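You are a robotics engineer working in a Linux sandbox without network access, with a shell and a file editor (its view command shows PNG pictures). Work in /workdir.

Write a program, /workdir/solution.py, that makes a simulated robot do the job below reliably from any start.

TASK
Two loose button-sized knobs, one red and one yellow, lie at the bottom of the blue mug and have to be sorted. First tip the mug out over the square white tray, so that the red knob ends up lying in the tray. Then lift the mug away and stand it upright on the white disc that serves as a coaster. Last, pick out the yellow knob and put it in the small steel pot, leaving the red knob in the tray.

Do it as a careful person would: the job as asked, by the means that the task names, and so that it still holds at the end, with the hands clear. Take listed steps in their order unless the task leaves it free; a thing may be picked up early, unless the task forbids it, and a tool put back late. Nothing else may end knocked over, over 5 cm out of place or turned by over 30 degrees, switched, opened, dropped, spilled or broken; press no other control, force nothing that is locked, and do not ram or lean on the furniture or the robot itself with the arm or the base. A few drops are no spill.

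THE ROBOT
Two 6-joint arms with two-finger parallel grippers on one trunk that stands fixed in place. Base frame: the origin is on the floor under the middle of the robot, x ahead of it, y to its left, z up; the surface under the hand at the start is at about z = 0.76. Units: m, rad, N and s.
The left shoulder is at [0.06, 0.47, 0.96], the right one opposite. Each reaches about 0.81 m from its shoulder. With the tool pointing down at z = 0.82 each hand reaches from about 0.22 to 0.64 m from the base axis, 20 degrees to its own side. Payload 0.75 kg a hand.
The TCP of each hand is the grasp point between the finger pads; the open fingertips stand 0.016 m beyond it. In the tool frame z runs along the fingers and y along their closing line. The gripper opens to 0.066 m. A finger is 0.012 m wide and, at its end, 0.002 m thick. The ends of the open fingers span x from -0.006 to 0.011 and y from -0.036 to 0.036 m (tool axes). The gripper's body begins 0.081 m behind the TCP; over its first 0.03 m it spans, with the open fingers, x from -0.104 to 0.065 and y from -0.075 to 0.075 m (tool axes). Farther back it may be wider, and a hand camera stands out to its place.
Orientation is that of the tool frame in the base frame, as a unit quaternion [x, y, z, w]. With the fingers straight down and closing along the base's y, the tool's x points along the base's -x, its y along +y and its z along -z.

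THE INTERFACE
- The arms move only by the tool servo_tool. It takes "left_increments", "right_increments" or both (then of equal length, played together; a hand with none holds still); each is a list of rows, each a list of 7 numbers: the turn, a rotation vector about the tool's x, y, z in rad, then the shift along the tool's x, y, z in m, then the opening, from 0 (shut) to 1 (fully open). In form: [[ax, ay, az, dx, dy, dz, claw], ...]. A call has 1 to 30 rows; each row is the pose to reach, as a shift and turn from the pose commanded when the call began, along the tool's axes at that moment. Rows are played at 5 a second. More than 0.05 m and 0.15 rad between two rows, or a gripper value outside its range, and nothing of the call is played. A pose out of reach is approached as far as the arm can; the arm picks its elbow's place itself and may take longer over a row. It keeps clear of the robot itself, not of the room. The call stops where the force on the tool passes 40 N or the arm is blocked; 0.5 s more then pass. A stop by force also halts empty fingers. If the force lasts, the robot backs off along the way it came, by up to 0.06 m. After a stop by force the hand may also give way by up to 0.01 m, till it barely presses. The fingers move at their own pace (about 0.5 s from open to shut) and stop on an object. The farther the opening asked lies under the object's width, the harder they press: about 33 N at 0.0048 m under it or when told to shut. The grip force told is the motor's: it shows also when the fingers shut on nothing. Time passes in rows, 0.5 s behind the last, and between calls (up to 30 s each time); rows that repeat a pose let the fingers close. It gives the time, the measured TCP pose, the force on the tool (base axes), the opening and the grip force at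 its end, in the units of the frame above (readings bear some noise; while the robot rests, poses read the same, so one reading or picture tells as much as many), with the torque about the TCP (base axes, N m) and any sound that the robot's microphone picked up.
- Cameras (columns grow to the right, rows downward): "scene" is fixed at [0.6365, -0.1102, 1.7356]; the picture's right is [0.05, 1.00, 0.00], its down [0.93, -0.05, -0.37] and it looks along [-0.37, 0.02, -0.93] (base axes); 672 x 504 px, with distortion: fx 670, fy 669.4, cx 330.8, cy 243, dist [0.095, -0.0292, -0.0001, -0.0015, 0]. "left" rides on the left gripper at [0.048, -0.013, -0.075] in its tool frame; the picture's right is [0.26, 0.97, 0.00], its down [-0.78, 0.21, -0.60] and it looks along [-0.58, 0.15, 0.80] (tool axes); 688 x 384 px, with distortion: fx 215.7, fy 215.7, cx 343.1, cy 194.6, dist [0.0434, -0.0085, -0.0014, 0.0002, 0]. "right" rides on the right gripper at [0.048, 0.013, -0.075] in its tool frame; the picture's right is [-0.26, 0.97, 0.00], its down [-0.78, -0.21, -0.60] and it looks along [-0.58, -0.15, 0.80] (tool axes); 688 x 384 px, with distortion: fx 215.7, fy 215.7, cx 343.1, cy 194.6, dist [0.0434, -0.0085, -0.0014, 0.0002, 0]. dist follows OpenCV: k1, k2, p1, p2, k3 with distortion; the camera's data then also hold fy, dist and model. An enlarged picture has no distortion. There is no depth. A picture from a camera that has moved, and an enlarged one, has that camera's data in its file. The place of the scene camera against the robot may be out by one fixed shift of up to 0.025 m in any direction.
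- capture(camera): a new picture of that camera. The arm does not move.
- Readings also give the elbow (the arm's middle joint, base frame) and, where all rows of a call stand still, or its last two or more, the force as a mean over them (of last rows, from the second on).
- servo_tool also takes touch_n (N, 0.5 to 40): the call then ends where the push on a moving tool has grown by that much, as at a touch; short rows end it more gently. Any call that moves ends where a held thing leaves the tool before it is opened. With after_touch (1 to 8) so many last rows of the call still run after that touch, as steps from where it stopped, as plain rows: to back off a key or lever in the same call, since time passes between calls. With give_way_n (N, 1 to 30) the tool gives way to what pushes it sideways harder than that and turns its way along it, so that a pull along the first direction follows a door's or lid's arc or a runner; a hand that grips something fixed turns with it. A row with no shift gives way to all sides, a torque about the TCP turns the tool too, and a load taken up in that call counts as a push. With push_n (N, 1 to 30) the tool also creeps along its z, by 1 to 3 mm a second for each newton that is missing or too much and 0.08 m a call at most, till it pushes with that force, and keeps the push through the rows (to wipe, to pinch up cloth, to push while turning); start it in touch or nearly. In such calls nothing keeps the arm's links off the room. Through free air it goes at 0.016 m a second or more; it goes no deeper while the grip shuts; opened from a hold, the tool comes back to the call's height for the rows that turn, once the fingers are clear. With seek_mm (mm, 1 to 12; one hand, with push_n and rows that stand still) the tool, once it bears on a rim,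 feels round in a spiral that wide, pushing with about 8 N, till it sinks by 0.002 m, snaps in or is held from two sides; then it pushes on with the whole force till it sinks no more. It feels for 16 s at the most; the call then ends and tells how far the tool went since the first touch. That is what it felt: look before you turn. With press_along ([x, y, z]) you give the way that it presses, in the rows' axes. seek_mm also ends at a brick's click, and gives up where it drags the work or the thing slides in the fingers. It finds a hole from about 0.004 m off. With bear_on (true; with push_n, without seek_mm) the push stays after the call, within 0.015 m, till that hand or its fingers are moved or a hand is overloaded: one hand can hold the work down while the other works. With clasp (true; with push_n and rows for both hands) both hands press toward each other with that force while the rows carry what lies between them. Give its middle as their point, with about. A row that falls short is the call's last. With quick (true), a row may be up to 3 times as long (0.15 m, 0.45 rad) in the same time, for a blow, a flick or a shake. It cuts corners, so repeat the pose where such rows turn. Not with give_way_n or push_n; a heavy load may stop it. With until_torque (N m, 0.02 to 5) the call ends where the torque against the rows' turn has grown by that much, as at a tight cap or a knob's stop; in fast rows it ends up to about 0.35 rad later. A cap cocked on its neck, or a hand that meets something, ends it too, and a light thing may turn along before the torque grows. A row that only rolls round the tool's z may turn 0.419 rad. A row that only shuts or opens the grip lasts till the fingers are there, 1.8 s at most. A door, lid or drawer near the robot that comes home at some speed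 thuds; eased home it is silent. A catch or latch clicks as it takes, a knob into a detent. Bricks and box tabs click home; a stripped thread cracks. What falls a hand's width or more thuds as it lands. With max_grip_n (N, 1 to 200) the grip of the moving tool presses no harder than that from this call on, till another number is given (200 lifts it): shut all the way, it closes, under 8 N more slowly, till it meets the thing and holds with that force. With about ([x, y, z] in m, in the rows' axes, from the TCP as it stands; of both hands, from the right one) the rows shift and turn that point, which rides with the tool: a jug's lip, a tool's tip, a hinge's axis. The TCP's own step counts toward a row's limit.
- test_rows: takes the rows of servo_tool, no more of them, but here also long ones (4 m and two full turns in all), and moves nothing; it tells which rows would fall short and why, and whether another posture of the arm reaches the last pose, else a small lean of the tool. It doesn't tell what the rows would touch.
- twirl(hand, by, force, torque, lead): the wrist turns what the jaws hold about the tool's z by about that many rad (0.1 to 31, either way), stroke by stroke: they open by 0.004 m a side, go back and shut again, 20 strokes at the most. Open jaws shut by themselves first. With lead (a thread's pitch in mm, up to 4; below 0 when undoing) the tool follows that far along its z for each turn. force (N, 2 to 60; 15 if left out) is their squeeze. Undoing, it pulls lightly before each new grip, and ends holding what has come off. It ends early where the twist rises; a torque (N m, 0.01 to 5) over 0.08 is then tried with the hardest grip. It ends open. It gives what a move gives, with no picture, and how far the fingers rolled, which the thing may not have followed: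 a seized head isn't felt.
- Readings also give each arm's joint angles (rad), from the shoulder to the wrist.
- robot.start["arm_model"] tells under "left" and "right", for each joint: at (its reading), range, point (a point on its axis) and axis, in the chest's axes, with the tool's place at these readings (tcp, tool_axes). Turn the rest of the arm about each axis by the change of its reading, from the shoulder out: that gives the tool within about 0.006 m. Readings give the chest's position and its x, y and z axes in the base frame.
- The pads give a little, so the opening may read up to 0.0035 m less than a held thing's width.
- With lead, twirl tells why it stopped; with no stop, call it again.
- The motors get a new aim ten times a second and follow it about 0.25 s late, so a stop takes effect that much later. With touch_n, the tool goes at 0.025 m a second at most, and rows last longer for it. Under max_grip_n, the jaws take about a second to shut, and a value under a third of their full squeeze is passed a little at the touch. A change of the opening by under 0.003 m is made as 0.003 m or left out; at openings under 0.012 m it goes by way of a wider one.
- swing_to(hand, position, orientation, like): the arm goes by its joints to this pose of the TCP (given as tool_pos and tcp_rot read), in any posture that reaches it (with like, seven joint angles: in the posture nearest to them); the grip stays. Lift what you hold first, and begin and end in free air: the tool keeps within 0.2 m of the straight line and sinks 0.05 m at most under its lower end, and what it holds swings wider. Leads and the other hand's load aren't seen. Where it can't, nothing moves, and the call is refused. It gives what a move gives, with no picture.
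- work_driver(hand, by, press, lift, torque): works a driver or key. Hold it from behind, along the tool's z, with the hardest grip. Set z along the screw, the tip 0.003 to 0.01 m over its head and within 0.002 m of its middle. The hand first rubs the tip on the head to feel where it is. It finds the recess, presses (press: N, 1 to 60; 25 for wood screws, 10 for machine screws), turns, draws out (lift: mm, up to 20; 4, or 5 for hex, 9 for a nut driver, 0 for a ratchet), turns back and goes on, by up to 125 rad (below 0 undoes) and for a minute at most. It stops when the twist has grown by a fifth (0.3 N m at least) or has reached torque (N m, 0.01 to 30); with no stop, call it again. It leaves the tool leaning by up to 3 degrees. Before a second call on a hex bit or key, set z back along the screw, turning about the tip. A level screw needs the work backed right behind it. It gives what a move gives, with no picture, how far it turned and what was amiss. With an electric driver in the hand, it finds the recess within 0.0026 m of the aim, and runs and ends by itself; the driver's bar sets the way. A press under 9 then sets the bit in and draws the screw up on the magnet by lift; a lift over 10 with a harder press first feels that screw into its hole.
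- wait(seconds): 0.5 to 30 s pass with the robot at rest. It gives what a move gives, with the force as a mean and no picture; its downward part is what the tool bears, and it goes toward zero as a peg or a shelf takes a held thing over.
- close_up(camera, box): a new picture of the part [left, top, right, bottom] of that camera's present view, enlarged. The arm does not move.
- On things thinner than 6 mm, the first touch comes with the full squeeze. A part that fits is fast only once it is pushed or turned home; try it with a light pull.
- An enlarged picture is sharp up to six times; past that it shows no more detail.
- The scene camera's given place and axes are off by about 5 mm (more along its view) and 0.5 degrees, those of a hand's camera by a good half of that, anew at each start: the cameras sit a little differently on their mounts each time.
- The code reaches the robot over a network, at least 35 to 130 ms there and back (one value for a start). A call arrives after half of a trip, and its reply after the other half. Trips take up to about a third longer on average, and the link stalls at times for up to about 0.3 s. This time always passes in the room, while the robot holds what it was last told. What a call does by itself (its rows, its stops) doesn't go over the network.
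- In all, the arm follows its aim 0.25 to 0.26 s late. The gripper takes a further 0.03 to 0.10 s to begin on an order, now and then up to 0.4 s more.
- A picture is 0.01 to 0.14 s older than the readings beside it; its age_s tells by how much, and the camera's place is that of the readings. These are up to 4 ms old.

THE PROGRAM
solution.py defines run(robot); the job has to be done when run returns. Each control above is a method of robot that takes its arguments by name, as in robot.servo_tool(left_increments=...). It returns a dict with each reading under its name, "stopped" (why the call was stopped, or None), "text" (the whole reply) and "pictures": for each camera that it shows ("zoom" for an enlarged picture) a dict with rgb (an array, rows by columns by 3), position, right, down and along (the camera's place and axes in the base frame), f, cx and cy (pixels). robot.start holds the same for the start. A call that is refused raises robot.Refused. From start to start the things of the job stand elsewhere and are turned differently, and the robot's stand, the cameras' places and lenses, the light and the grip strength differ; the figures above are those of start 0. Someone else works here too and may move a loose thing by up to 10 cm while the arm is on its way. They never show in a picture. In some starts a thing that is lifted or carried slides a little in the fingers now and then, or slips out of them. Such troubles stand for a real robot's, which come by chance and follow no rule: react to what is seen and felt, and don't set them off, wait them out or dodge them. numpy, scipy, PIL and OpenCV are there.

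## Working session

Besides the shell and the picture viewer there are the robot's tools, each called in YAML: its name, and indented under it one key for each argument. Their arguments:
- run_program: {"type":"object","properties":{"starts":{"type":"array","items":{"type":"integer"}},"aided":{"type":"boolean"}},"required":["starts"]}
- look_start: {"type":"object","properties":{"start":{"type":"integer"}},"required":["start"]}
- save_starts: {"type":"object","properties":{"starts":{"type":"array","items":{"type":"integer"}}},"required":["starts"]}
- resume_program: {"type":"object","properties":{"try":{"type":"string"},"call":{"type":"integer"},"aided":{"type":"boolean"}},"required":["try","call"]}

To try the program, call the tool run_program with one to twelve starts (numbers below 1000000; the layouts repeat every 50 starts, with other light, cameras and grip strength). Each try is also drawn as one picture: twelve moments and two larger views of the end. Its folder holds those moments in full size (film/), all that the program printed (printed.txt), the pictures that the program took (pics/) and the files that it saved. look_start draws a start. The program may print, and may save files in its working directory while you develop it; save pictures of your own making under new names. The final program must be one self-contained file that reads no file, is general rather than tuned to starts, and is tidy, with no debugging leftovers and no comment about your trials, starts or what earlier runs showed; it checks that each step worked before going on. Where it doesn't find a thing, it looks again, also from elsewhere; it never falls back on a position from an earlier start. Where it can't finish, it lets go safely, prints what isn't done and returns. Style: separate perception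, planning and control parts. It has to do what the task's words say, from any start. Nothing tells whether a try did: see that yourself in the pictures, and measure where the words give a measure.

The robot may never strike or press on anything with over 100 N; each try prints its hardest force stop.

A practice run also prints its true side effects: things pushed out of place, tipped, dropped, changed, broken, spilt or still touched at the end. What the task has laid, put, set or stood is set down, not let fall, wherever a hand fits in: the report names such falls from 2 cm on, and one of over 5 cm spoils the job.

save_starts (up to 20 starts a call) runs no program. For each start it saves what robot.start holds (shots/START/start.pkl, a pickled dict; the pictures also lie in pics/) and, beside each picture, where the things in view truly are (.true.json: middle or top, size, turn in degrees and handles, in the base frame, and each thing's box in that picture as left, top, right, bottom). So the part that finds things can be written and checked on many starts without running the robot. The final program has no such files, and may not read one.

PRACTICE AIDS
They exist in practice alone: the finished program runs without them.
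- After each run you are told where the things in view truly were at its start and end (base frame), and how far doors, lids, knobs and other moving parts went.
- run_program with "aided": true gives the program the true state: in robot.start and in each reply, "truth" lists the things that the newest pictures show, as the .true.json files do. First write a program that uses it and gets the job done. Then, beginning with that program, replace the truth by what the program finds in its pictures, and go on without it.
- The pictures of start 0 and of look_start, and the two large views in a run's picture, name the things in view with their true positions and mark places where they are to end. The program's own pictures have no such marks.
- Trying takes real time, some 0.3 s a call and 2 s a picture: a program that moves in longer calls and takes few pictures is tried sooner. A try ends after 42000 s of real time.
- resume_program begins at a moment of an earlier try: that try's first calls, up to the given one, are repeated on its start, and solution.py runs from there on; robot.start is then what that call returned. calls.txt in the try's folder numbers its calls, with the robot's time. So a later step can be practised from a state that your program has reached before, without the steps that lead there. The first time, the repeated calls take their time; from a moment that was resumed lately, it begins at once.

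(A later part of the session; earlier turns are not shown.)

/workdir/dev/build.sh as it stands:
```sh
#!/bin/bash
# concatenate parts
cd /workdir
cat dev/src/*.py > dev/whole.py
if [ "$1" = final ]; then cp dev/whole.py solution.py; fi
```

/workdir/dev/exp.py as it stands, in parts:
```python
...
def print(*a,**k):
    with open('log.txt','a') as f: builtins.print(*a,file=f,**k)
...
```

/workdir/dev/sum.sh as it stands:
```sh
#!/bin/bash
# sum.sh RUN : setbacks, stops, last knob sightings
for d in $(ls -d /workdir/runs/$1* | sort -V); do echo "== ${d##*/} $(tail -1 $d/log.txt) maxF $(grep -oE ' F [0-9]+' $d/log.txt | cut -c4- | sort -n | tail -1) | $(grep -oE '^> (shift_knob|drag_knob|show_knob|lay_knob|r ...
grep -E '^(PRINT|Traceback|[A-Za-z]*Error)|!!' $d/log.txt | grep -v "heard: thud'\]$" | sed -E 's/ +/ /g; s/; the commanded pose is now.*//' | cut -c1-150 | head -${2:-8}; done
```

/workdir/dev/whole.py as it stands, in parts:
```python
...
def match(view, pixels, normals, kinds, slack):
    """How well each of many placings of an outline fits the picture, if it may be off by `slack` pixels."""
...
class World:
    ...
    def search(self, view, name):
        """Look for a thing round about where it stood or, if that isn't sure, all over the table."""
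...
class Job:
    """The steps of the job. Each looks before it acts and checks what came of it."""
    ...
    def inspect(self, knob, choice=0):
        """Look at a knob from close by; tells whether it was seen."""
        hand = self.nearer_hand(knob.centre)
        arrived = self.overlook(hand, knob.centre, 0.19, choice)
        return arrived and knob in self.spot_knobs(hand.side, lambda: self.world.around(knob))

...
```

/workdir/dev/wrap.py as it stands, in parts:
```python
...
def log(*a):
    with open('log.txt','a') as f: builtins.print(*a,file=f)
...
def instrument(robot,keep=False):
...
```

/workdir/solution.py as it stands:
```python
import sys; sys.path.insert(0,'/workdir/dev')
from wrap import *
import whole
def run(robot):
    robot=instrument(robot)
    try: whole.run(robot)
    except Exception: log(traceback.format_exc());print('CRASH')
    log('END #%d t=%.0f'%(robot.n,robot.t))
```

```bash
cd /workdir && cat dev/src/a_base.py dev/src/d_control.py
```

```text
"""Tip two knobs out of a mug into a tray, stand the mug on a disc, put the yellow knob in a pot.

The parts, in order: geometry, perception, planning, control, and the steps of the job.
Units are metres, radians and newtons. A pose is a 4 x 4 matrix in the base frame.
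"""
import copy
import itertools
from collections import Counter, namedtuple

import cv2
import numpy as np
from scipy.linalg import block_diag
from scipy.spatial.transform import Rotation

# ======================================================================================
# Geometry: the things, poses and the arm
# ======================================================================================

TABLE = 0.76
TRAY_HALF, TRAY_HEIGHT, TRAY_FLOOR, TRAY_INNER = 0.12, 0.03, 0.003, 0.114
DISC_RADIUS, DISC_HEIGHT = 0.06, 0.001
POT_RADIUS, POT_HEIGHT, POT_FLOOR = 0.047, 0.085, 0.007
MUG_RADIUS, MUG_HEIGHT, MUG_FLOOR, MUG_WALL = 0.039, 0.095, 0.007, 0.004
KNOB_RADIUS, KNOB_TOP_RADIUS, KNOB_HEIGHT = 0.01, 0.008, 0.016
# Middle line of the handle in the mug's frame: x toward the handle, z up from the foot.
HANDLE = np.array([[0.043, 0, 0.0775], [0.0495, 0, 0.0804], [0.0595, 0, 0.0763], [0.067, 0, 0.0662],
                   [0.069, 0, 0.054], [0.065, 0, 0.040], [0.056, 0, 0.0256], [0.0446, 0, 0.0166]])

FULL_OPENING = 0.066
UPPER_ARM, ELBOW_KINK, FOREARM, HAND_LENGTH = np.hypot(0.3, 0.06), np.arctan2(0.06, 0.3), 0.3, 0.2
SHOULDER = {"left": np.array([0.06, 0.47, 0.96]), "right": np.array([0.06, -0.47, 0.96])}
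# The left arm counts its waist and both rolls the other way round.
JOINT_SIGNS = {"left": np.array([-1, 1, 1, -1, 1, -1]), "right": np.ones(6)}
# Cross-sections of a finger in the tool's frame: z, its span in x, and its span outward from the half opening.
FINGER = np.array([[0.016, -0.0012, 0.0084, 0, 0.0024], [-0.01, -0.0103, 0.0138, 0.0026, 0.0134],
                   [-0.036, -0.0194, 0.0192, 0, 0.024], [-0.047, -0.026, 0.026, 0, 0.026],
                   [-0.072, -0.026, 0.026, 0, 0.026], [-0.081, -0.026, 0.026, 0, 0.042]])
FINGERTIP, TIP_HALF_WIDTH = np.array([0.0036, 0, 0.016]), 0.005
CAMERA_IN_TOOL = np.array([0.048, 0, -0.075])
TOOL_IN_WRIST = np.array([[0.0, 0, 1], [0, 1, 0], [-1, 0, 0]])

X, Y, Z = np.eye(3)


def unit(v):
    return v / np.maximum(np.linalg.norm(v, axis=-1, keepdims=True), 1e-12)


def wrap(angle):
    return (angle + np.pi) % (2 * np.pi) - np.pi


def heading(angle):
    return np.array([np.cos(angle), np.sin(angle), 0.0])


def bearing(v):
    return np.arctan2(v[1], v[0])


def level_length(v):
    """The length of a vector, or of each of many, seen from above."""
    return np.hypot(v[..., 0], v[..., 1])


def turn(rotation_vector):
    return cv2.Rodrigues(np.asarray(rotation_vector, float))[0]


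def turn_vector(matrix):
    return Rotation.from_matrix(matrix).as_rotvec()


def angle_between(a, b):
    """The angle between two sets of axes, or those of two poses."""
    return np.linalg.norm(turn_vector(b[:3, :3] @ a[:3, :3].T))


def pose(rotation=None, position=(0, 0, 0)):
    result = np.eye(4)
    if rotation is not None:
        result[:3, :3] = rotation
    result[:3, 3] = position
    return result


def upright(position, yaw=0.0):
    return pose(turn(Z * yaw), position)


def inverse(p):
    return pose(p[:3, :3].T, -p[:3, :3].T @ p[:3, 3])


def apply(p, points):
    return points @ p[:3, :3].T + p[:3, 3]


def shifted(p, shift):
    return pose(p[:3, :3], p[:3, 3] + shift)


def nudged(p, twist):
    """The pose turned about its own origin and shifted, both along the outer axes."""
    return pose(turn(twist[:3]) @ p[:3, :3], p[:3, 3] + twist[3:])


def twist_between(a, b):
    return np.r_[turn_vector(b[:3, :3] @ a[:3, :3].T), b[:3, 3] - a[:3, 3]]


def distance_between(a, b):
    """How far apart two poses are, a turn counting as the way it takes at a hand's length."""
    return np.linalg.norm(twist_between(a, b) * np.repeat([HAND_LENGTH, 1], 3))


def between(a, b, step=0.02, angle=0.1):
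    """Poses along the straight way from a (left out) to b."""
    twist = twist_between(a, b)
    count = int(max(1, np.ceil(np.linalg.norm(twist[3:]) / step), np.ceil(np.linalg.norm(twist[:3]) / angle)))
    return [nudged(a, twist * k / count) for k in range(1, count + 1)]


def pointing(azimuth, lean):
    """Tool axes for fingers that lean from straight down toward an azimuth, hand camera trailing."""
    return turn(Z * azimuth) @ turn(Y * (np.pi - lean))


def arm_chain(side, joints):
    """The elbow, the wrist and the tool's pose at these joint angles."""
    q = joints * JOINT_SIGNS[side]
    waist = turn(Z * q[0])
    elbow = SHOULDER[side] + UPPER_ARM * (waist @ turn(Y * (q[1] + ELBOW_KINK)))[:, 2]
    forearm = waist @ turn(Y * (q[1] + q[2] - np.pi / 2))
    wrist = elbow + FOREARM * forearm[:, 0]
    axes = forearm @ turn(X * q[3]) @ turn(Y * q[4]) @ turn(X * q[5]) @ TOOL_IN_WRIST
    return elbow, wrist, pose(axes, wrist + HAND_LENGTH * axes[:, 2])


def tool_at(side, joints):
    return arm_chain(side, joints)[2]


def postures(side, tool):
    """The joint angles, elbow up, that reach a tool pose: none, or one for each bend of the wrist."""
    reach = tool[:3, 3] - HAND_LENGTH * tool[:3, 2] - SHOULDER[side]
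    cosine = (reach @ reach - UPPER_ARM ** 2 - FOREARM ** 2) / (2 * UPPER_ARM * FOREARM)
    if abs(cosine) > 1:
        return []
    bend, waist = np.arccos(cosine), bearing(reach)
    lean = np.arctan2(level_length(reach), reach[2]) - np.arctan2(FOREARM * np.sin(bend), UPPER_ARM + FOREARM * cosine)
    w = (turn(Z * waist) @ turn(Y * (lean + bend - np.pi / 2))).T @ tool[:3, :3] @ TOOL_IN_WRIST.T
    return [JOINT_SIGNS[side] * [waist, lean - ELBOW_KINK, bend + ELBOW_KINK, np.arctan2(s * w[1, 0], -s * w[2, 0]),
                                 s * np.arccos(np.clip(w[0, 0], -1, 1)), np.arctan2(s * w[0, 1], s * w[0, 2])]
            for s in (1, -1)]


def finger_corners(width, sign, sections, margin=0.0):
    return np.array([[x, sign * (width / 2 + y), z + margin] for z, low, high, inner, outer in sections
                     for x in (low - margin, high + margin) for y in (inner - margin, outer + margin)])


def ring(radius, height, count):
    """Points of a level circle, anticlockwise, and their tangents."""
    angles = np.arange(count) * 2 * np.pi / count
    outward = np.c_[np.cos(angles), np.sin(angles), np.zeros(count)]
    return radius * outward + height * Z, np.cross(Z, outward)


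# Points on the things' surfaces, each in its own frame.
MUG_BODY = np.vstack([ring(MUG_RADIUS, height, 20)[0] for height in np.linspace(0, MUG_HEIGHT, 5)] + [np.zeros((1, 3))])
MUG_POINTS = np.vstack([MUG_BODY] + [HANDLE + [0.005, s * 0.008, 0] for s in (1, -1)])
POT_POINTS = np.vstack([ring(POT_RADIUS + 0.002, height, 20)[0] for height in (0, POT_HEIGHT + 0.002)])
KNOB_POINTS = np.vstack([ring(KNOB_RADIUS, -KNOB_HEIGHT / 2, 16)[0],
                         ring(KNOB_TOP_RADIUS, KNOB_HEIGHT / 2 + 0.001, 16)[0]])


class Failure(Exception):
    """A step can't be carried out."""


class Setback(Failure):
    """A step has gone wrong, but may be tried again."""
# ======================================================================================
# Control: the hands and the cameras
# ======================================================================================

# What a hand holds, and the tool's pose in that thing's frame.
Hold = namedtuple("Hold", "name grip")


def reading_of(reply, side):
    tool = pose(Rotation.from_quat(reply[side + "_tcp_rot"]).as_matrix(), reply[side + "_tool_pos"])
    return Reading(side, np.delete(reply[side + "_joint angles"], 2), tool, reply[side + "_width"])


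class Hand:
    """One arm. Its methods take true poses and make up for the sag and friction of the soft joints."""

    def __init__(self, robot, world, side):
        self.robot, self.world, self.side = robot, world, side
        self.reading = reading_of(robot.start, side)
        self.aim = self.reading.tool
        self.opening = 1.0
        # The way each joint last moved, and what it has lagged beyond the expected drag.
        self.sense, self.trim = np.zeros(6), np.zeros(6)
        self.hold = None

    @property
    def tool(self):
        return self.world.true_tool(self.side, self.reading.joints)

    @property
    def load(self):
        """The points of what it holds, in the tool's frame."""
        return self.hold and apply(inverse(self.hold.grip), MUG_POINTS if self.hold.name == "mug" else KNOB_POINTS)

    @property
    def points(self):
        return hand_points(max(self.reading.width, self.opening * FULL_OPENING), self.load)

    @property
    def slipped(self):
        return self.hold is not None and self.reading.width < (0.002 if self.hold.name == "mug" else 0.009)

    def bodies(self):
        """The arm's parts, each as points round a convex body."""
        elbow, wrist, _ = arm_chain(self.side, self.reading.joints)
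        ball = lattice(np.full(3, -0.04), np.full(3, 0.04), 0.08)
        parts = [finger_points(self.reading.width), *HAND_PARTS]
        return ([apply(self.tool, part + 0.008 * unit(part - part.mean(axis=0))) for part in parts]
                + [np.vstack([a + ball, b + ball]) for a, b in ((SHOULDER[self.side], elbow), (elbow, wrist))])

    def command_for(self, joints):
        """What the arm has to be told so that it comes to rest at these readings."""
        _, wrist, tool = arm_chain(self.side, joints)
        laden = self.hold is not None and self.hold.name == "mug"
        lever = level_length((wrist + tool[:3, 3]) / 2 - SHOULDER[self.side]) * (1 + 0.2 * laden)
        sag = np.array([0, -0.053 * lever, -0.0066 * (1 + laden), 0, 0, 0])
        friction = np.array([0.001, 0.04 * lever, 0.008, 0.002, 0.003, 0.002])
        return tool_at(self.side, joints + sag + friction * self.sense + self.trim)

    def play(self, aims):
        """Send poses, as the arm reads them, to the robot. Tells whether it went all the way."""
        stops = 0
        while aims:
            batch, aims = aims[:30], aims[30:]
            steps = [inverse(self.aim) @ aim for aim in batch]
            rows = [[*turn_vector(step[:3, :3]).tolist(), *step[:3, 3].tolist(), self.opening] for step in steps]
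            reply = self.robot.servo_tool(**{self.side + "_increments": rows})
            halted = reply["stopped"] or "out of reach" in reply["text"]
            self.reading = reading_of(reply, self.side)
            self.aim = self.reading.tool if halted else batch[-1]
            if self.slipped:
                self.trim = np.zeros(6)
                raise Setback("the %s slipped from the fingers" % self.hold.name)
            if halted:
                stops += 1
                if stops > 3 or "force" not in (reply["stopped"] or ""):
                    self.trim = np.zeros(6)
                    return False
                # The joints' friction alone can read as the force limit; it reads less in a slow move.
                rest = batch[np.argmin([distance_between(self.aim, aim) for aim in batch]):] + aims
                aims = [aim for a, b in zip([self.aim] + rest, rest) for aim in between(a, b, 0.005, 0.04)]
        return True

    def follow(self, path, step=0.03, angle=0.14):
        """Move along straight lines through true poses, by at most `step` and `angle` a row."""
        joints = turning_point = self.reading.joints
        aims, last = [self.aim], self.tool
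        for goal in path:
            for tool in between(last, goal, step, angle):
                joints = self.world.joints_for(self.side, tool, joints)
                if joints is None:
                    return False
                moves = np.abs(joints - turning_point) > 0.003
                self.sense = np.where(moves, np.sign(joints - turning_point), self.sense)
                turning_point = np.where(moves, joints, turning_point)
                aims += between(aims[-1], self.command_for(joints), 0.045, 0.145)
            last = goal
        return self.play(aims[1:] + aims[-1:])

    def settle(self, goal, within, tries=5):
        """Correct what lag is left till the tool is at the goal. For free air only."""
        untried = self.trim
        for _ in range(tries):
            error = twist_between(self.tool, goal)
            if np.linalg.norm(error[3:]) < within and np.linalg.norm(error[:3]) < 0.03:
                return True
            joints = self.world.joints_for(self.side, goal, self.reading.joints)
            if joints is None:
                return False
            self.trim = (self.trim + 0.6 * (joints - self.reading.joints)).clip(-0.06, 0.06)
            if not self.follow([goal]):
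                return False
        if np.linalg.norm((self.tool - goal)[:3, 3]) < within + 0.004:
            return True
        # Something is in the way, so this was no lag.
        self.trim = untried
        return False

    def move(self, path, within=None, **pace):
        """Follow a path that has to be there and to be gone in full; `within` is how near to come to its end."""
        if not (path and self.follow(path, **pace) and (within is None or self.settle(path[-1], within))):
            raise Setback("the %s arm can't get there" % self.side)

    def relax(self):
        """Stop pressing on whatever the hand has met."""
        self.sense = np.zeros(6)
        aim = self.command_for(self.reading.joints)
        self.play(between(self.aim, aim, 0.045, 0.145))

    def grip(self, width):
        """Open or shut the fingers to a width; returns the width they come to."""
        self.opening = float(np.clip(width / FULL_OPENING, 0, 1))
        self.play([self.aim] * 3)
        return self.reading.width


class Cameras:
    """Takes pictures, blanks out the arms in them, and passes what they show to the world."""

    def __init__(self, robot, world, hands):
        self.robot, self.world, self.hands = robot, world, hands

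    def picture(self, name, box=None):
        if box is None:
            picture = self.robot.capture(camera=name)["pictures"][name]
        else:
            picture = self.robot.close_up(camera=name, box=box)["pictures"]["zoom"]
        return View(picture, self.hands[name].reading if name in self.hands else None)

    def view(self, name, box=None):
        view = self.picture(name, box)
        if view.reading:
            view.hide_fingers(self.world.mount(view))
        return view

    def without_arms(self, view):
        camera = self.world.camera(view)
        for hand in self.hands.values():
            if view.reading is not hand.reading:
                for body in hand.bodies():
                    view.hide(body, camera)
            if hand.hold:
                view.hide(apply(hand.tool, hand.load), camera)
        return view

    def look(self, name, *wanted):
        """Update the world from a new picture; returns the names of what it showed."""
        return self.world.observe(self.without_arms(self.view(name)), wanted)

    def zoom(self, name, points):
        """Update the world from a new picture, and enlarge what it shows round these points; None if it doesn't."""
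        view = self.without_arms(self.view(name))
        self.world.observe(view)
        reach = np.vstack([points + 0.018 * corner for corner in (X + Z, Y + Z, -X, -Y)])
        pixels = view.project(reach, self.world.camera(view))
        low, high = np.maximum(pixels.min(axis=0), 0), np.minimum(pixels.max(axis=0), view.size - 1)
        return self.view(name, np.r_[low, high].astype(int).tolist()) if (high - low).min() > 20 else None

    def knobs_in(self, name, area):
        """The knobs that a camera sees in the area that `area()` gives."""
        view = self.zoom(name, area().spots) if len(area().spots) else None
        return find_knobs(self.without_arms(view), self.world.camera(view), area()) if view else []
```

```bash
cd /workdir && cat > dev/drv_drag.py <<'EOF'
import sys; sys.path.insert(0,'/workdir/dev')
from wrap import *
import whole
state={'dragged':False}
_p=whole.plan_knob_pinches
def pinches(*a,**k):
    import inspect
    callers=[f.function for f in inspect.stack()[:6]]
    if not state['dragged'] and 'take_knob' in callers: return []
    return _p(*a,**k)
whole.plan_knob_pinches=pinches
_d=whole.Job.drag_knob
def drag(self,*a,**k):
    r=_d(self,*a,**k); log('DRAG RESULT',r)
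    state['tries']=state.get('tries',0)+1
    if r or state['tries']>=2: state['dragged']=True
    return r
whole.Job.drag_knob=drag
def run(robot):
    state.clear(); state['dragged']=False
    robot=instrument(robot)
    try: whole.run(robot)
    except Exception: log(traceback.format_exc());print('CRASH')
    log('END #%d t=%.0f'%(robot.n,robot.t))
EOF
cp dev/drv_drag.py solution.py; cat dev/wrap.py | head -80; grep -n "def plan_drags" -A32 dev/src/c_plan.py
```

```text
"""dev-only logging wrapper round the robot and the job"""
import sys,copy,pickle,builtins,time,traceback,functools; sys.path.insert(0,'/workdir/dev')
import whole
from whole import *
from t_world import truths,err
np.set_printoptions(precision=3,suppress=True,linewidth=200)
def log(*a):
    with open('log.txt','a') as f: builtins.print(*a,file=f)
class Spy:
    def __init__(s,robot): s.r=robot;s.start=robot.start;s.n=0;s.t=0;s.truth=None;s.Refused=robot.Refused
    def __getattr__(s,name):
        f=getattr(s.r,name)
        def call(**k):
            r=f(**k);s.n+=1;s.t=r.get('time',s.t)
            if name in('capture','close_up'): s.truth=r.get('truth')
            else:
                s.force={k:np.linalg.norm(r[k+'_force']) for k in('left','right')}
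                extra=[l[:230] for l in r['text'].split('\n') if not l.startswith(('left_','right_','chest','time','right joints allow','left joints allow','stops so far'))]
                if extra or r['stopped']: log('   !! #%d t=%.1f'%(s.n,s.t),r['stopped'],extra)
            return r
        return call
def brief(truth):
    o=''
    for t in truth or []:
        if 'centre' in t and t['name'] in('mug','spare knob'): o+=' | %s %.3f %.3f %.3f t%d y%d'%(t['name'][-4:],*t['centre'],t['tilt'],t['yaw'])
    return o
def instrument(robot,keep=False):
    spy=Spy(robot);views=[]
    def wrapm(cls,name,after):
        f=getattr(cls,name)
        @functools.wraps(f)
        def g(self,*a,**k):
            t0=time.process_time()
            if cls is whole.Job: log('> %s #%d t=%.1f'%(name,spy.n,spy.t),*[getattr(x,'side',x) for x in a if isinstance(x,(str,whole.Hand))])
            r=f(self,*a,**k)
            if after: after(self,a,k,r,time.process_time()-t0)
            return r
        setattr(cls,name,g)
    for n,f in list(vars(whole.Job).items()):
        if callable(f) and not isinstance(f,staticmethod) and not n.startswith('_') and n not in('travel','way','others','unconfirmed','nearer_hand','pinches','mug_grip','mug_is_on_disc','colours_are_clear','make_room','park','overlook','spot_knobs','work','view_tray_from_right'): wrapm(whole.Job,n,None)
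    def moved(h,goal,tag,r):
        e=twist_between(goal,h.tool)
        log('   %s %s #%d %s at'%(h.side[0],tag,spy.n,'' if r else 'FAILED'),goal[:3,3],'err',(e[3:]*1e3).round(1),'%.1f°'%np.degrees(np.linalg.norm(e[:3])),'q',h.reading.joints.round(1),'w %.1f F %.0f'%(h.reading.width*1e3,spy.force[h.side]))
    depth=[0];st=whole.Hand.settle
    def settle(h,goal,*a,**k):
        depth[0]+=1;n=spy.n;r=st(h,goal,*a,**k);depth[0]-=1
        if spy.n>n: moved(h,goal,'settle x%d'%(spy.n-n),r)
        return r
    whole.Hand.settle=settle
    wrapm(whole.Hand,'follow',lambda h,a,k,r,dt: depth[0] or moved(h,a[0][-1],'follow',r))
    wrapm(whole.Hand,'grip',lambda h,a,k,r,dt: log('   grip %.3f -> %.4f'%(a[0],r)))
    def looked(W,a,k,r,dt):
        v=a[0];log('   look #%d'%spy.n,v.reading.side if v.reading else 'scene',list(a[1]) if len(a)>1 else '','->',','.join(sorted(r)),'|',err(W,truths(spy.truth or [])),brief(spy.truth))
    wrapm(whole.World,'observe',looked)
    vi=whole.View.__init__
    def vinit(v,picture,reading=None):
        vi(v,picture,reading);v.picture=picture
    whole.View.__init__=vinit
    ob=whole.World.observe
    def observe(W,v,wanted=()):
        dump('look',v,W,wanted=list(wanted))
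        return ob(W,v,wanted)
    whole.World.observe=observe
    def dump(tag,v,W,**k):
        pic=dict(v.picture);pic['rgb']=cv2.imencode('.png',pic['rgb'])[1]
        with open('looks.pkl','ab') as f: pickle.dump(dict(tag=tag,n=spy.n,picture=pic,reading=v.reading and tuple(v.reading),clear=cv2.imencode('.png',v.clear)[1],world=copy.deepcopy({**W.__dict__,'knobs':[(k.place,k.yellowness) for k in W.knobs]}),truth=spy.truth,**k),f)
    spy.dump=dump
    fk=whole.find_knobs
    def find_knobs(v,cam,area):
        dump('knob',v,spy.world,area=tuple(area));r=fk(v,cam,area)
        log('   knobs #%d'%spy.n,v.reading.side if v.reading else 'scene','->',*['%s t%d y%d'%(k.centre,np.degrees(np.arccos(k.place[2,2])),k.yellowness) for k in r],brief([t for t in spy.truth or [] if t['name']!='mug']));return r
    whole.find_knobs=find_knobs
    hm=whole.held_mug
    def held_mug(v,cam,grip):
        dump('held',v,spy.world,grip=grip);r=hm(v,cam,grip)
        log('   held #%d'%spy.n,None if r is None else 'depth %.1f'%((.095-r[2,3])*1e3)+' turn %s'%np.degrees(turn_vector((inverse(grip)@r)[:3,:3])).round(1),brief(spy.truth));return r
    whole.held_mug=held_mug
    wi=whole.World.__init__
    def winit(W): wi(W);spy.world=W
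    whole.World.__init__=winit
407:def plan_drags(room, side, knob):
408-    """Ways to pull a knob into the open with shut fingertips on its top: the tool's first and last pose."""
409-    top = np.r_[knob.centre[:2], knob.points[:, 2].max()]
410-    low = np.r_[knob.centre[:2], knob.points[:, 2].min()]
411-    pulls = [0.03 * heading(angle) for angle in np.arange(16) * np.pi / 8]
412-    pull = max(pulls, key=lambda pull: sum(room.gap((low + share * pull)[None]) for share in (0.2, 0.5, 1)))
413-    options = []
414-    for axes, cost in tool_axes(room.world, side, top):
415-        tool = pose(axes, top - axes @ FINGERTIP + TIP_HALF_WIDTH * abs(axes[2, 0]) * Z)
416-        gap = min(room.clearance(side, shifted(tool, share * pull), hand_points(0)) for share in (0, 1))
417-        if gap > 0.001 and posture(room.world, side, shifted(tool, pull)) is not None:
418-            options.append((3 * cost + 3 * tightness(gap, 0.007), (tool, shifted(tool, pull))))
419-    return ranked(options)
420-
421-
422-def plan_clear_spots(room):
423-    """Spots on the tray's floor that are clear all round and that both hands reach, the best first."""
424-    options = []
425-    for spot in room.world.inside("tray").spots[::17]:
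426-        reach = max(level_length(spot - shoulder) for shoulder in SHOULDER.values())
427-        options.append((reach / 0.05 + 25 * tightness(room.gap(spot[None]), 0.06), spot))
428-    return ranked(options)
429-
430-
431-def plan_lowering(room, side, start, point, points, hover):
432-    """A way to bring the tool to `hover` over a point, fingers down: the path, and the tool's pose at the point."""
433-    options = [(cost + 0.1 * angle_between(start, axes) + 30 * (1 + axes[2, 2]), pose(axes, point))
434-               for axes, cost in tool_axes(room.world, side, point)]
435-    for tool in ranked(options)[:12]:
436-        path = transit(room, side, start, shifted(tool, hover * Z), points, 0.015)
437-        if path:
438-            return path, tool
439-    return None
```

run_program:
  starts: [69,103]
  aided: true

```text
start 69: the program ran to its end; ended at 398 s after 224 calls; force stops 0; side effects: none; picture: runs/047_start69/film.png
truly, at the start (base frame, m): mug middle [0.467, -0.365, 0.807], turned -90.0 degrees; badge tub middle [0.37, -0.04, 0.775], turned -90.0 degrees; badge tub top [0.37, -0.04, 0.763], turned -90.0 degrees; blank disc middle [0.423, 0.221, 0.761], turned 87.0 degrees; spare knob middle [0.467, -0.358, 0.775], turned -90.0 degrees; cleaning pot middle [0.293, 0.214, 0.803], turned 172.0 degrees; cassette recorder stop key middle [0.53, 0.093, 0.819], slid to -0.0 (shut 0.0, open 0.003); cassette recorder forward key middle [0.53, 0.124, 0.819], slid to -0.0 (shut 0.0, open 0.003); cassette recorder rewind key middle [0.53, 0.155, 0.819], slid to -0.0 (shut 0.0, open 0.003); mixer second channel fader middle [0.554, -0.069, 0.829], slid to 0.0 (shut 0.0, open 0.066); cassette recorder play key middle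 [0.53, 0.186, 0.819], slid to -0.0 (shut 0.0, open 0.003); cassette recorder level knob middle [0.583, 0.099, 0.825], turned to 135.0 degrees (shut 0.0, open 270.0); mixer first channel fader middle [0.587, -0.015, 0.829], slid to 0.033 (shut 0.0, open 0.066); cassette recorder record key middle [0.53, 0.217, 0.819], slid to -0.0 (shut 0.0, open 0.003); mixer third channel fader middle [0.554, -0.123, 0.829], slid to 0.0 (shut 0.0, open 0.066); mixer fourth channel fader middle [0.554, -0.177, 0.829], slid to 0.0 (shut 0.0, open 0.066)
truly, at the end (base frame, m): mug middle [0.42, 0.229, 0.809], turned 103.0 degrees; badge tub middle [0.373, -0.034, 0.775], turned -90.0 degrees; spare knob middle [0.475, -0.094, 0.773], turned -171.0 degrees; badge tub top [0.373, -0.034, 0.763], turned -90.0 degrees; blank disc middle [0.425, 0.22, 0.761], turned 87.0 degrees; cleaning pot middle [0.293, 0.214, 0.803], turned 172.0 degrees
truly, parts that move: cassette recorder stop key slides from 0 (shut) to 3 (open) mm: -0 at the start, -0 to -0 on the way, -0 at the end; cassette recorder forward key slides from 0 (shut) to 3 (open) mm: -0 at the start, -0 to -0 on the way, -0 at the end; cassette recorder rewind key slides from 0 (shut) to 3 (open) mm: -0 at the start, -0 to -0 on the way, -0 at the end; mixer second channel fader slides from 0 (shut) to 66 (open) mm: 0 at the start, 0 to 0 on the way, 0 at the end; cassette recorder play key slides from 0 (shut) to 3 (open) mm: -0 at the start, -0 to -0 on the way, -0 at the end; cassette recorder level knob turns from 0 (shut) to 270 (open) degrees: 135 at the start, 135 to 135 on the way, 135 at the end; mixer first channel fader slides from 0 (shut) to 66 (open) mm: 33 at the start, 33 to 33 on the way, 33 at the end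; cassette recorder record key slides from 0 (shut) to 3 (open) mm: -0 at the start, -0 to -0 on the way, -0 at the end

start 103: the program ran to its end; ended at 248 s after 161 calls; force stops 0; side effects: none; picture: runs/047_start103/film.png
truly, at the start (base frame, m): mug middle [0.444, -0.315, 0.807], turned 145.0 degrees; badge tub middle [0.355, -0.048, 0.775], turned 87.0 degrees; spare knob middle [0.468, -0.331, 0.775], turned 145.0 degrees; badge tub top [0.355, -0.048, 0.763], turned 87.0 degrees; blank disc middle [0.43, 0.241, 0.761], turned -89.0 degrees; spare knob middle [0.45, -0.319, 0.775], turned 145.0 degrees; cleaning pot middle [0.273, 0.147, 0.803], turned -177.0 degrees; cassette recorder stop key middle [0.53, 0.093, 0.819], slid to -0.0 (shut 0.0, open 0.003); cassette recorder forward key middle [0.53, 0.124, 0.819], slid to -0.0 (shut 0.0, open 0.003); cassette recorder rewind key middle [0.53, 0.155, 0.819], slid to -0.0 (shut 0.0, open 0.003); mixer second channel fader middle [0.554, -0.069, 0.829], slid to 0.0 (shut 0.0, open 0.066); cassette recorder play key middle [0.53, 0.186, 0.819], slid to -0.0 (shut 0.0, open 0.003); mixer first channel fader middle [0.587, -0.015, 0.829], slid to 0.033 (shut 0.0, open 0.066); cassette recorder level knob middle [0.583, 0.099, 0.825], turned to 135.0 degrees (shut 0.0, open 270.0); mixer third channel fader middle [0.554, -0.123, 0.829], slid to 0.0 (shut 0.0, open 0.066); cassette recorder record key middle [0.53, 0.217, 0.819], slid to -0.0 (shut 0.0, open 0.003)
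truly, at the end (base frame, m): mug middle [0.437, 0.224, 0.809], turned -72.0 degrees; badge tub middle [0.355, -0.048, 0.775], turned 87.0 degrees; spare knob middle [0.379, -0.064, 0.772], turned 49.0 degrees; badge tub top [0.355, -0.048, 0.763], turned 87.0 degrees; blank disc middle [0.432, 0.239, 0.761], turned -89.0 degrees; spare knob middle [0.241, 0.144, 0.773], turned -165.0 degrees; cleaning pot middle [0.272, 0.146, 0.803], turned -177.0 degrees
truly, parts that move: cassette recorder stop key slides from 0 (shut) to 3 (open) mm: -0 at the start, -0 to -0 on the way, -0 at the end; cassette recorder forward key slides from 0 (shut) to 3 (open) mm: -0 at the start, -0 to -0 on the way, -0 at the end; cassette recorder rewind key slides from 0 (shut) to 3 (open) mm: -0 at the start, -0 to -0 on the way, -0 at the end; mixer second channel fader slides from 0 (shut) to 66 (open) mm: 0 at the start, 0 to 0 on the way, 0 at the end; cassette recorder play key slides from 0 (shut) to 3 (open) mm: -0 at the start, -0 to -0 on the way, -0 at the end; mixer first channel fader slides from 0 (shut) to 66 (open) mm: 33 at the start, 33 to 33 on the way, 33 at the end; cassette recorder level knob turns from 0 (shut) to 270 (open) degrees: 135 at the start, 135 to 135 on the way, 135 at the end; mixer third channel fader slides from 0 (shut) to 66 (open) mm: 0 at the start, 0 to 0 on the way, 0 at the end
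```

```bash
cd /workdir && dev/sum.sh 047 12; grep -nE '^> |DRAG|knobs #|PRINT' runs/047_start69/log.txt | sed -n '/sort_knobs/,$p' | cut -c1-190 | head -130
```

```text
== 047_start69 END #224 t=398 maxF 34 | shift_knob drag_knob 
== 047_start103 END #161 t=248 maxF 27 | shift_knob drag_knob 
124:> sort_knobs #93 t=161.5
125:> count_knobs #93 t=161.5
127:> confirm #94 t=166.7 tray
130:   knobs #97 right -> [0.4   0.024 0.771] t0 y296  | knob 0.475 -0.097 0.773 t97 y-178 | knob 0.406 0.021 0.772 t0 y-170
132:   knobs #99 left -> [0.4   0.024 0.771] t0 y265  | knob 0.475 -0.097 0.773 t97 y-178 | knob 0.406 0.021 0.772 t0 y-170
134:   knobs #101 scene -> [0.401 0.024 0.771] t0 y80  | knob 0.475 -0.097 0.773 t97 y-178 | knob 0.406 0.021 0.772 t0 y-170
135:> holds_knob #101 t=166.7 pot
136:> locate #101 t=166.7 left pot
141:   knobs #106 left ->  | knob 0.475 -0.097 0.773 t97 y-178 | knob 0.406 0.021 0.772 t0 y-170
142:> locate #106 t=175.8 left pot
147:   knobs #111 left ->  | knob 0.475 -0.097 0.773 t97 y-178 | knob 0.406 0.021 0.772 t0 y-170
148:> locate #111 t=182.5 left pot
153:   knobs #116 left ->  | knob 0.475 -0.097 0.773 t97 y-178 | knob 0.406 0.021 0.772 t0 y-170
157:   knobs #120 right -> [0.399 0.022 0.771] t0 y193  | knob 0.475 -0.097 0.773 t97 y-178 | knob 0.406 0.021 0.772 t0 y-170
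161:   knobs #124 left -> [0.399 0.022 0.771] t0 y203 [ 0.468 -0.095  0.772] t96 y-86  | knob 0.475 -0.097 0.773 t97 y-178 | knob 0.406 0.021 0.772 t0 y-170
162:> inspect #124 t=209.0
166:   knobs #128 right -> [ 0.469 -0.095  0.772] t96 y-18  | knob 0.475 -0.097 0.773 t97 y-178 | knob 0.406 0.021 0.772 t0 y-170
167:> pot_knob #128 t=221.1
168:> take_knob #128 t=221.1 left
169:> hover #128 t=221.1 left
170:> shift_knob #128 t=221.1
171:> take_knob #128 t=221.1 left
172:> hover #128 t=221.1 left
173:> take_knob #128 t=221.1 right
174:> hover #128 t=221.1 right
175:> drag_knob #128 t=221.1 left
176:> hover #128 t=221.1 left
180:   knobs #132 left -> [0.399 0.024 0.771] t0 y199  | knob 0.475 -0.097 0.773 t97 y-178 | knob 0.406 0.021 0.772 t0 y-170
184:DRAG RESULT True
185:> count_knobs #135 t=242.5
187:> confirm #136 t=248.6 tray
190:   knobs #139 right -> [ 0.394 -0.001  0.771] t0 y288  | knob 0.475 -0.097 0.773 t97 y-178 | knob 0.400 -0.004 0.772 t0 y-169
192:   knobs #141 left -> [ 0.393 -0.001  0.771] t0 y279  | knob 0.475 -0.097 0.773 t97 y-178 | knob 0.400 -0.004 0.772 t0 y-169
194:   knobs #143 scene -> [ 0.394 -0.001  0.771] t0 y79  | knob 0.475 -0.097 0.773 t97 y-178 | knob 0.400 -0.004 0.772 t0 y-169
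195:> holds_knob #143 t=248.6 pot
196:> locate #143 t=248.6 left pot
201:   knobs #148 left ->  | knob 0.475 -0.097 0.773 t97 y-178 | knob 0.400 -0.004 0.772 t0 y-169
202:> locate #148 t=257.4 left pot
207:   knobs #153 left ->  | knob 0.475 -0.097 0.773 t97 y-178 | knob 0.400 -0.004 0.772 t0 y-169
208:> locate #153 t=265.1 left pot
213:   knobs #158 left ->  | knob 0.475 -0.097 0.773 t97 y-178 | knob 0.400 -0.004 0.772 t0 y-169
217:   knobs #162 right -> [ 0.393 -0.002  0.771] t0 y192  | knob 0.475 -0.097 0.773 t97 y-178 | knob 0.400 -0.004 0.772 t0 y-169
221:   knobs #166 left -> [ 0.393 -0.002  0.771] t0 y205 [ 0.467 -0.095  0.772] t96 y-87  | knob 0.475 -0.097 0.773 t97 y-178 | knob 0.400 -0.004 0.772 t0 y-169
222:> inspect #166 t=291.4
226:   knobs #170 right -> [ 0.468 -0.096  0.772] t96 y-17  | knob 0.475 -0.097 0.773 t97 y-178 | knob 0.400 -0.004 0.772 t0 y-169
227:> pot_knob #170 t=302.8
228:> take_knob #170 t=302.8 left
229:> hover #170 t=302.8 left
234:   knobs #175 left -> [ 0.393 -0.001  0.771] t0 y184  | knob 0.475 -0.097 0.773 t97 y-178 | knob 0.400 -0.004 0.772 t0 y-169
242:> confirm #187 t=331.1 pot
247:> leave_in_pot #191 t=335.7 left
248:> release_knob #191 t=335.7 left
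256:> count_knobs #198 t=346.5
258:> confirm #199 t=350.8 tray
261:   knobs #202 right ->  | knob 0.475 -0.094 0.773 t97 y-171 | knob 0.277 0.225 0.772 t0 y175
263:   knobs #204 left ->  | knob 0.475 -0.094 0.773 t97 y-171 | knob 0.277 0.225 0.772 t0 y175
265:   knobs #206 scene ->  | knob 0.475 -0.094 0.773 t97 y-171 | knob 0.277 0.225 0.772 t0 y175
266:> holds_knob #206 t=350.8 pot
267:> locate #206 t=350.8 left pot
272:   knobs #211 left -> [0.271 0.226 0.775] t0 y268  | knob 0.475 -0.094 0.773 t97 y-171 | knob 0.277 0.225 0.772 t0 y175
276:   knobs #215 right ->  | knob 0.475 -0.094 0.773 t97 y-171 | knob 0.277 0.225 0.772 t0 y175
280:   knobs #219 left -> [ 0.467 -0.091  0.772] t96 y-82  | knob 0.475 -0.094 0.773 t97 y-171
281:> inspect #219 t=380.2
285:   knobs #223 right -> [ 0.469 -0.092  0.772] t96 y-18  | knob 0.475 -0.094 0.773 t97 y-171
```

View /workdir/runs/047_start69/film.png

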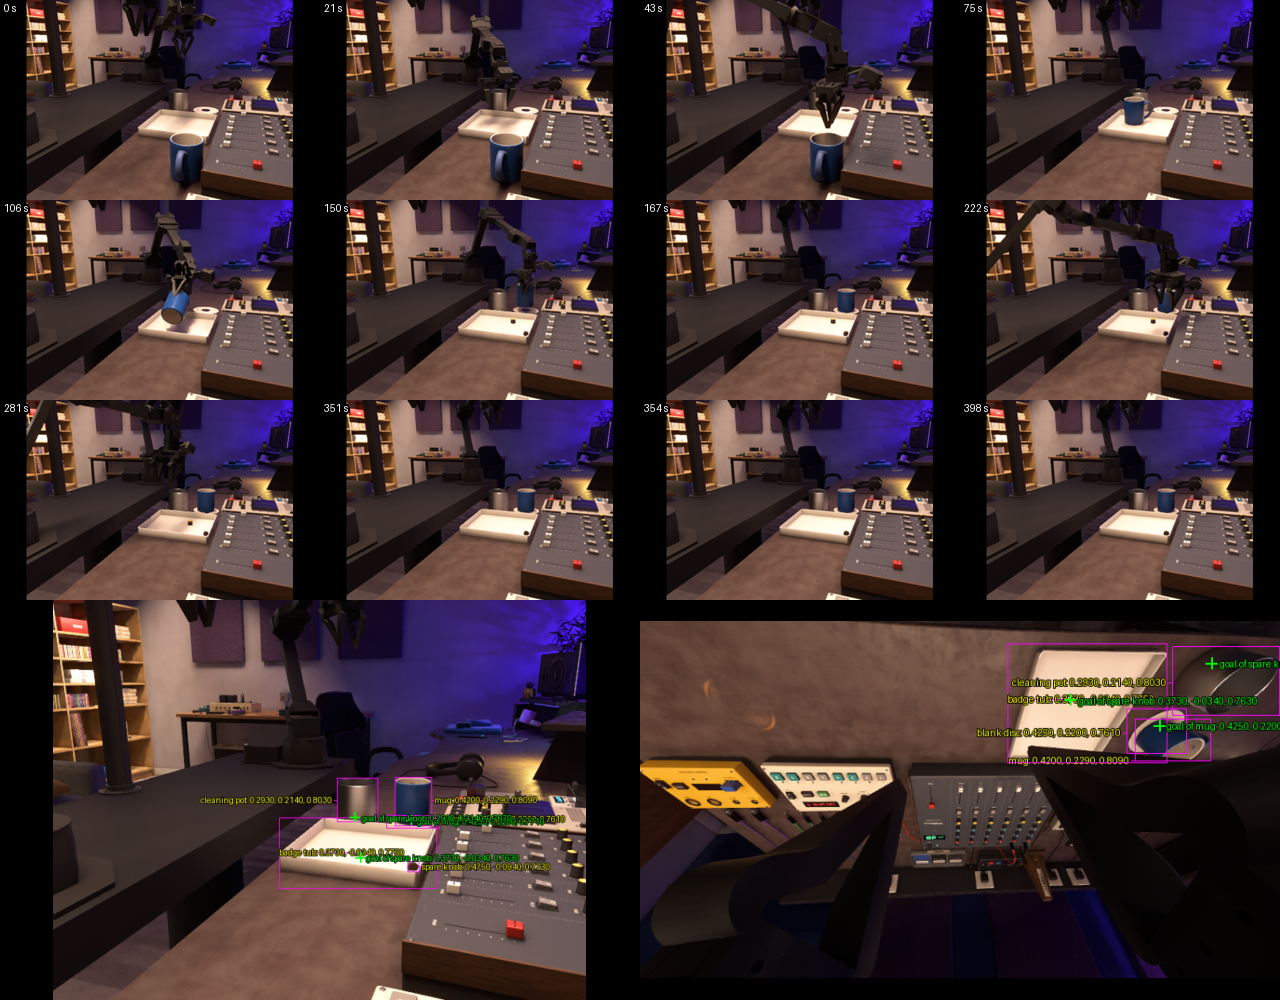

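```bash
cd /workdir && dev/build.sh final && python3 - <<'EOF'
import ast,re
s=open('solution.py').read()
t=ast.parse(s)
print(len(s.splitlines()),'lines; max width',max(map(len,s.splitlines())))
print([l for l in s.splitlines() if re.match(r'\s*(import|from) ',l)])
for pat in ['open\\(','truth','pickle','print\\(','TODO','debug','start [0-9]','trial','sys\\.']:
    print(pat,[ (i+1,l.strip()[:90]) for i,l in enumerate(s.splitlines()) if re.search(pat,l)])
# unused names
names=[n.name for n in ast.walk(t) if isinstance(n,(ast.FunctionDef,ast.ClassDef))]
for n in t.body:
    if isinstance(n,ast.Assign):
        names+= [x.id for tg in n.targets for x in ast.walk(tg) if isinstance(x,ast.Name)]
print('used once:',[n for n in set(names) if len(re.findall(r'\b'+n+r'\b',s))<2])
EOF
python3 -m pyflakes solution.py 2>&1 | head; cp solution.py dev/final_v2.py; rm -rf /tmp/src_v2; cp -r dev/src /tmp/src_v2; cp -r dev/src dev/src_v2_backup
```

```text
2278 lines; max width 120
['import copy', 'import itertools', 'from collections import Counter, namedtuple', 'import cv2', 'import numpy as np', 'from scipy.linalg import block_diag', 'from scipy.spatial.transform import Rotation']
open\( []
truth []
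pickle []
print\( [(1707, 'print("Trying again: %s." % setback)'), (2274, 'print("Stopping: %s. Not done: %s." % (failure, "; ".join(job.to_do) or "draw the hands ba'), (2278, 'print("The hands could not be cleared: %s." % second)')]
TODO []
debug []
start [0-9] []
trial [(557, 'def errors(trial):'), (558, 'shown = view.project(outline.points, viewpoint(trial[:-1]))'), (559, 'return ((shown - pixels) * normals).sum(axis=1)[found] + scale * trial[-1]'), (906, 'lambda trial: inverse(self.thing(name, trial)) @ self.camera(view, trial),'), (927, 'lambda trial: self.mount(view, trial), best, self.state, self.covariance, slots, 0.0001)'), (955, 'trial = copy.deepcopy(self)'), (956, 'trial.assume(name, place)'), (957, 'trial.handle_known &= name != "mug"'), (958, 'if trial.fit(view, name, trial.state) and (name != "mug" or trial.in_view(view, name)):'), (959, 'trial.knobs = self.knobs'), (960, 'vars(self).update(vars(trial))'), (1010, 'trial = copy.deepcopy(self)'), (1011, 'if trial.fit(view, first, guess):'), (1014, 'if name not in seen and trial.fit(view, name, trial.align(view, [name])):'), (1017, 'best, most = trial, seen'), (1018, 'if not any(trial.in_view(view, name) for name in self.known - seen):')]
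sys\. []
used once: []
python3.13: No module named pyflakes
```

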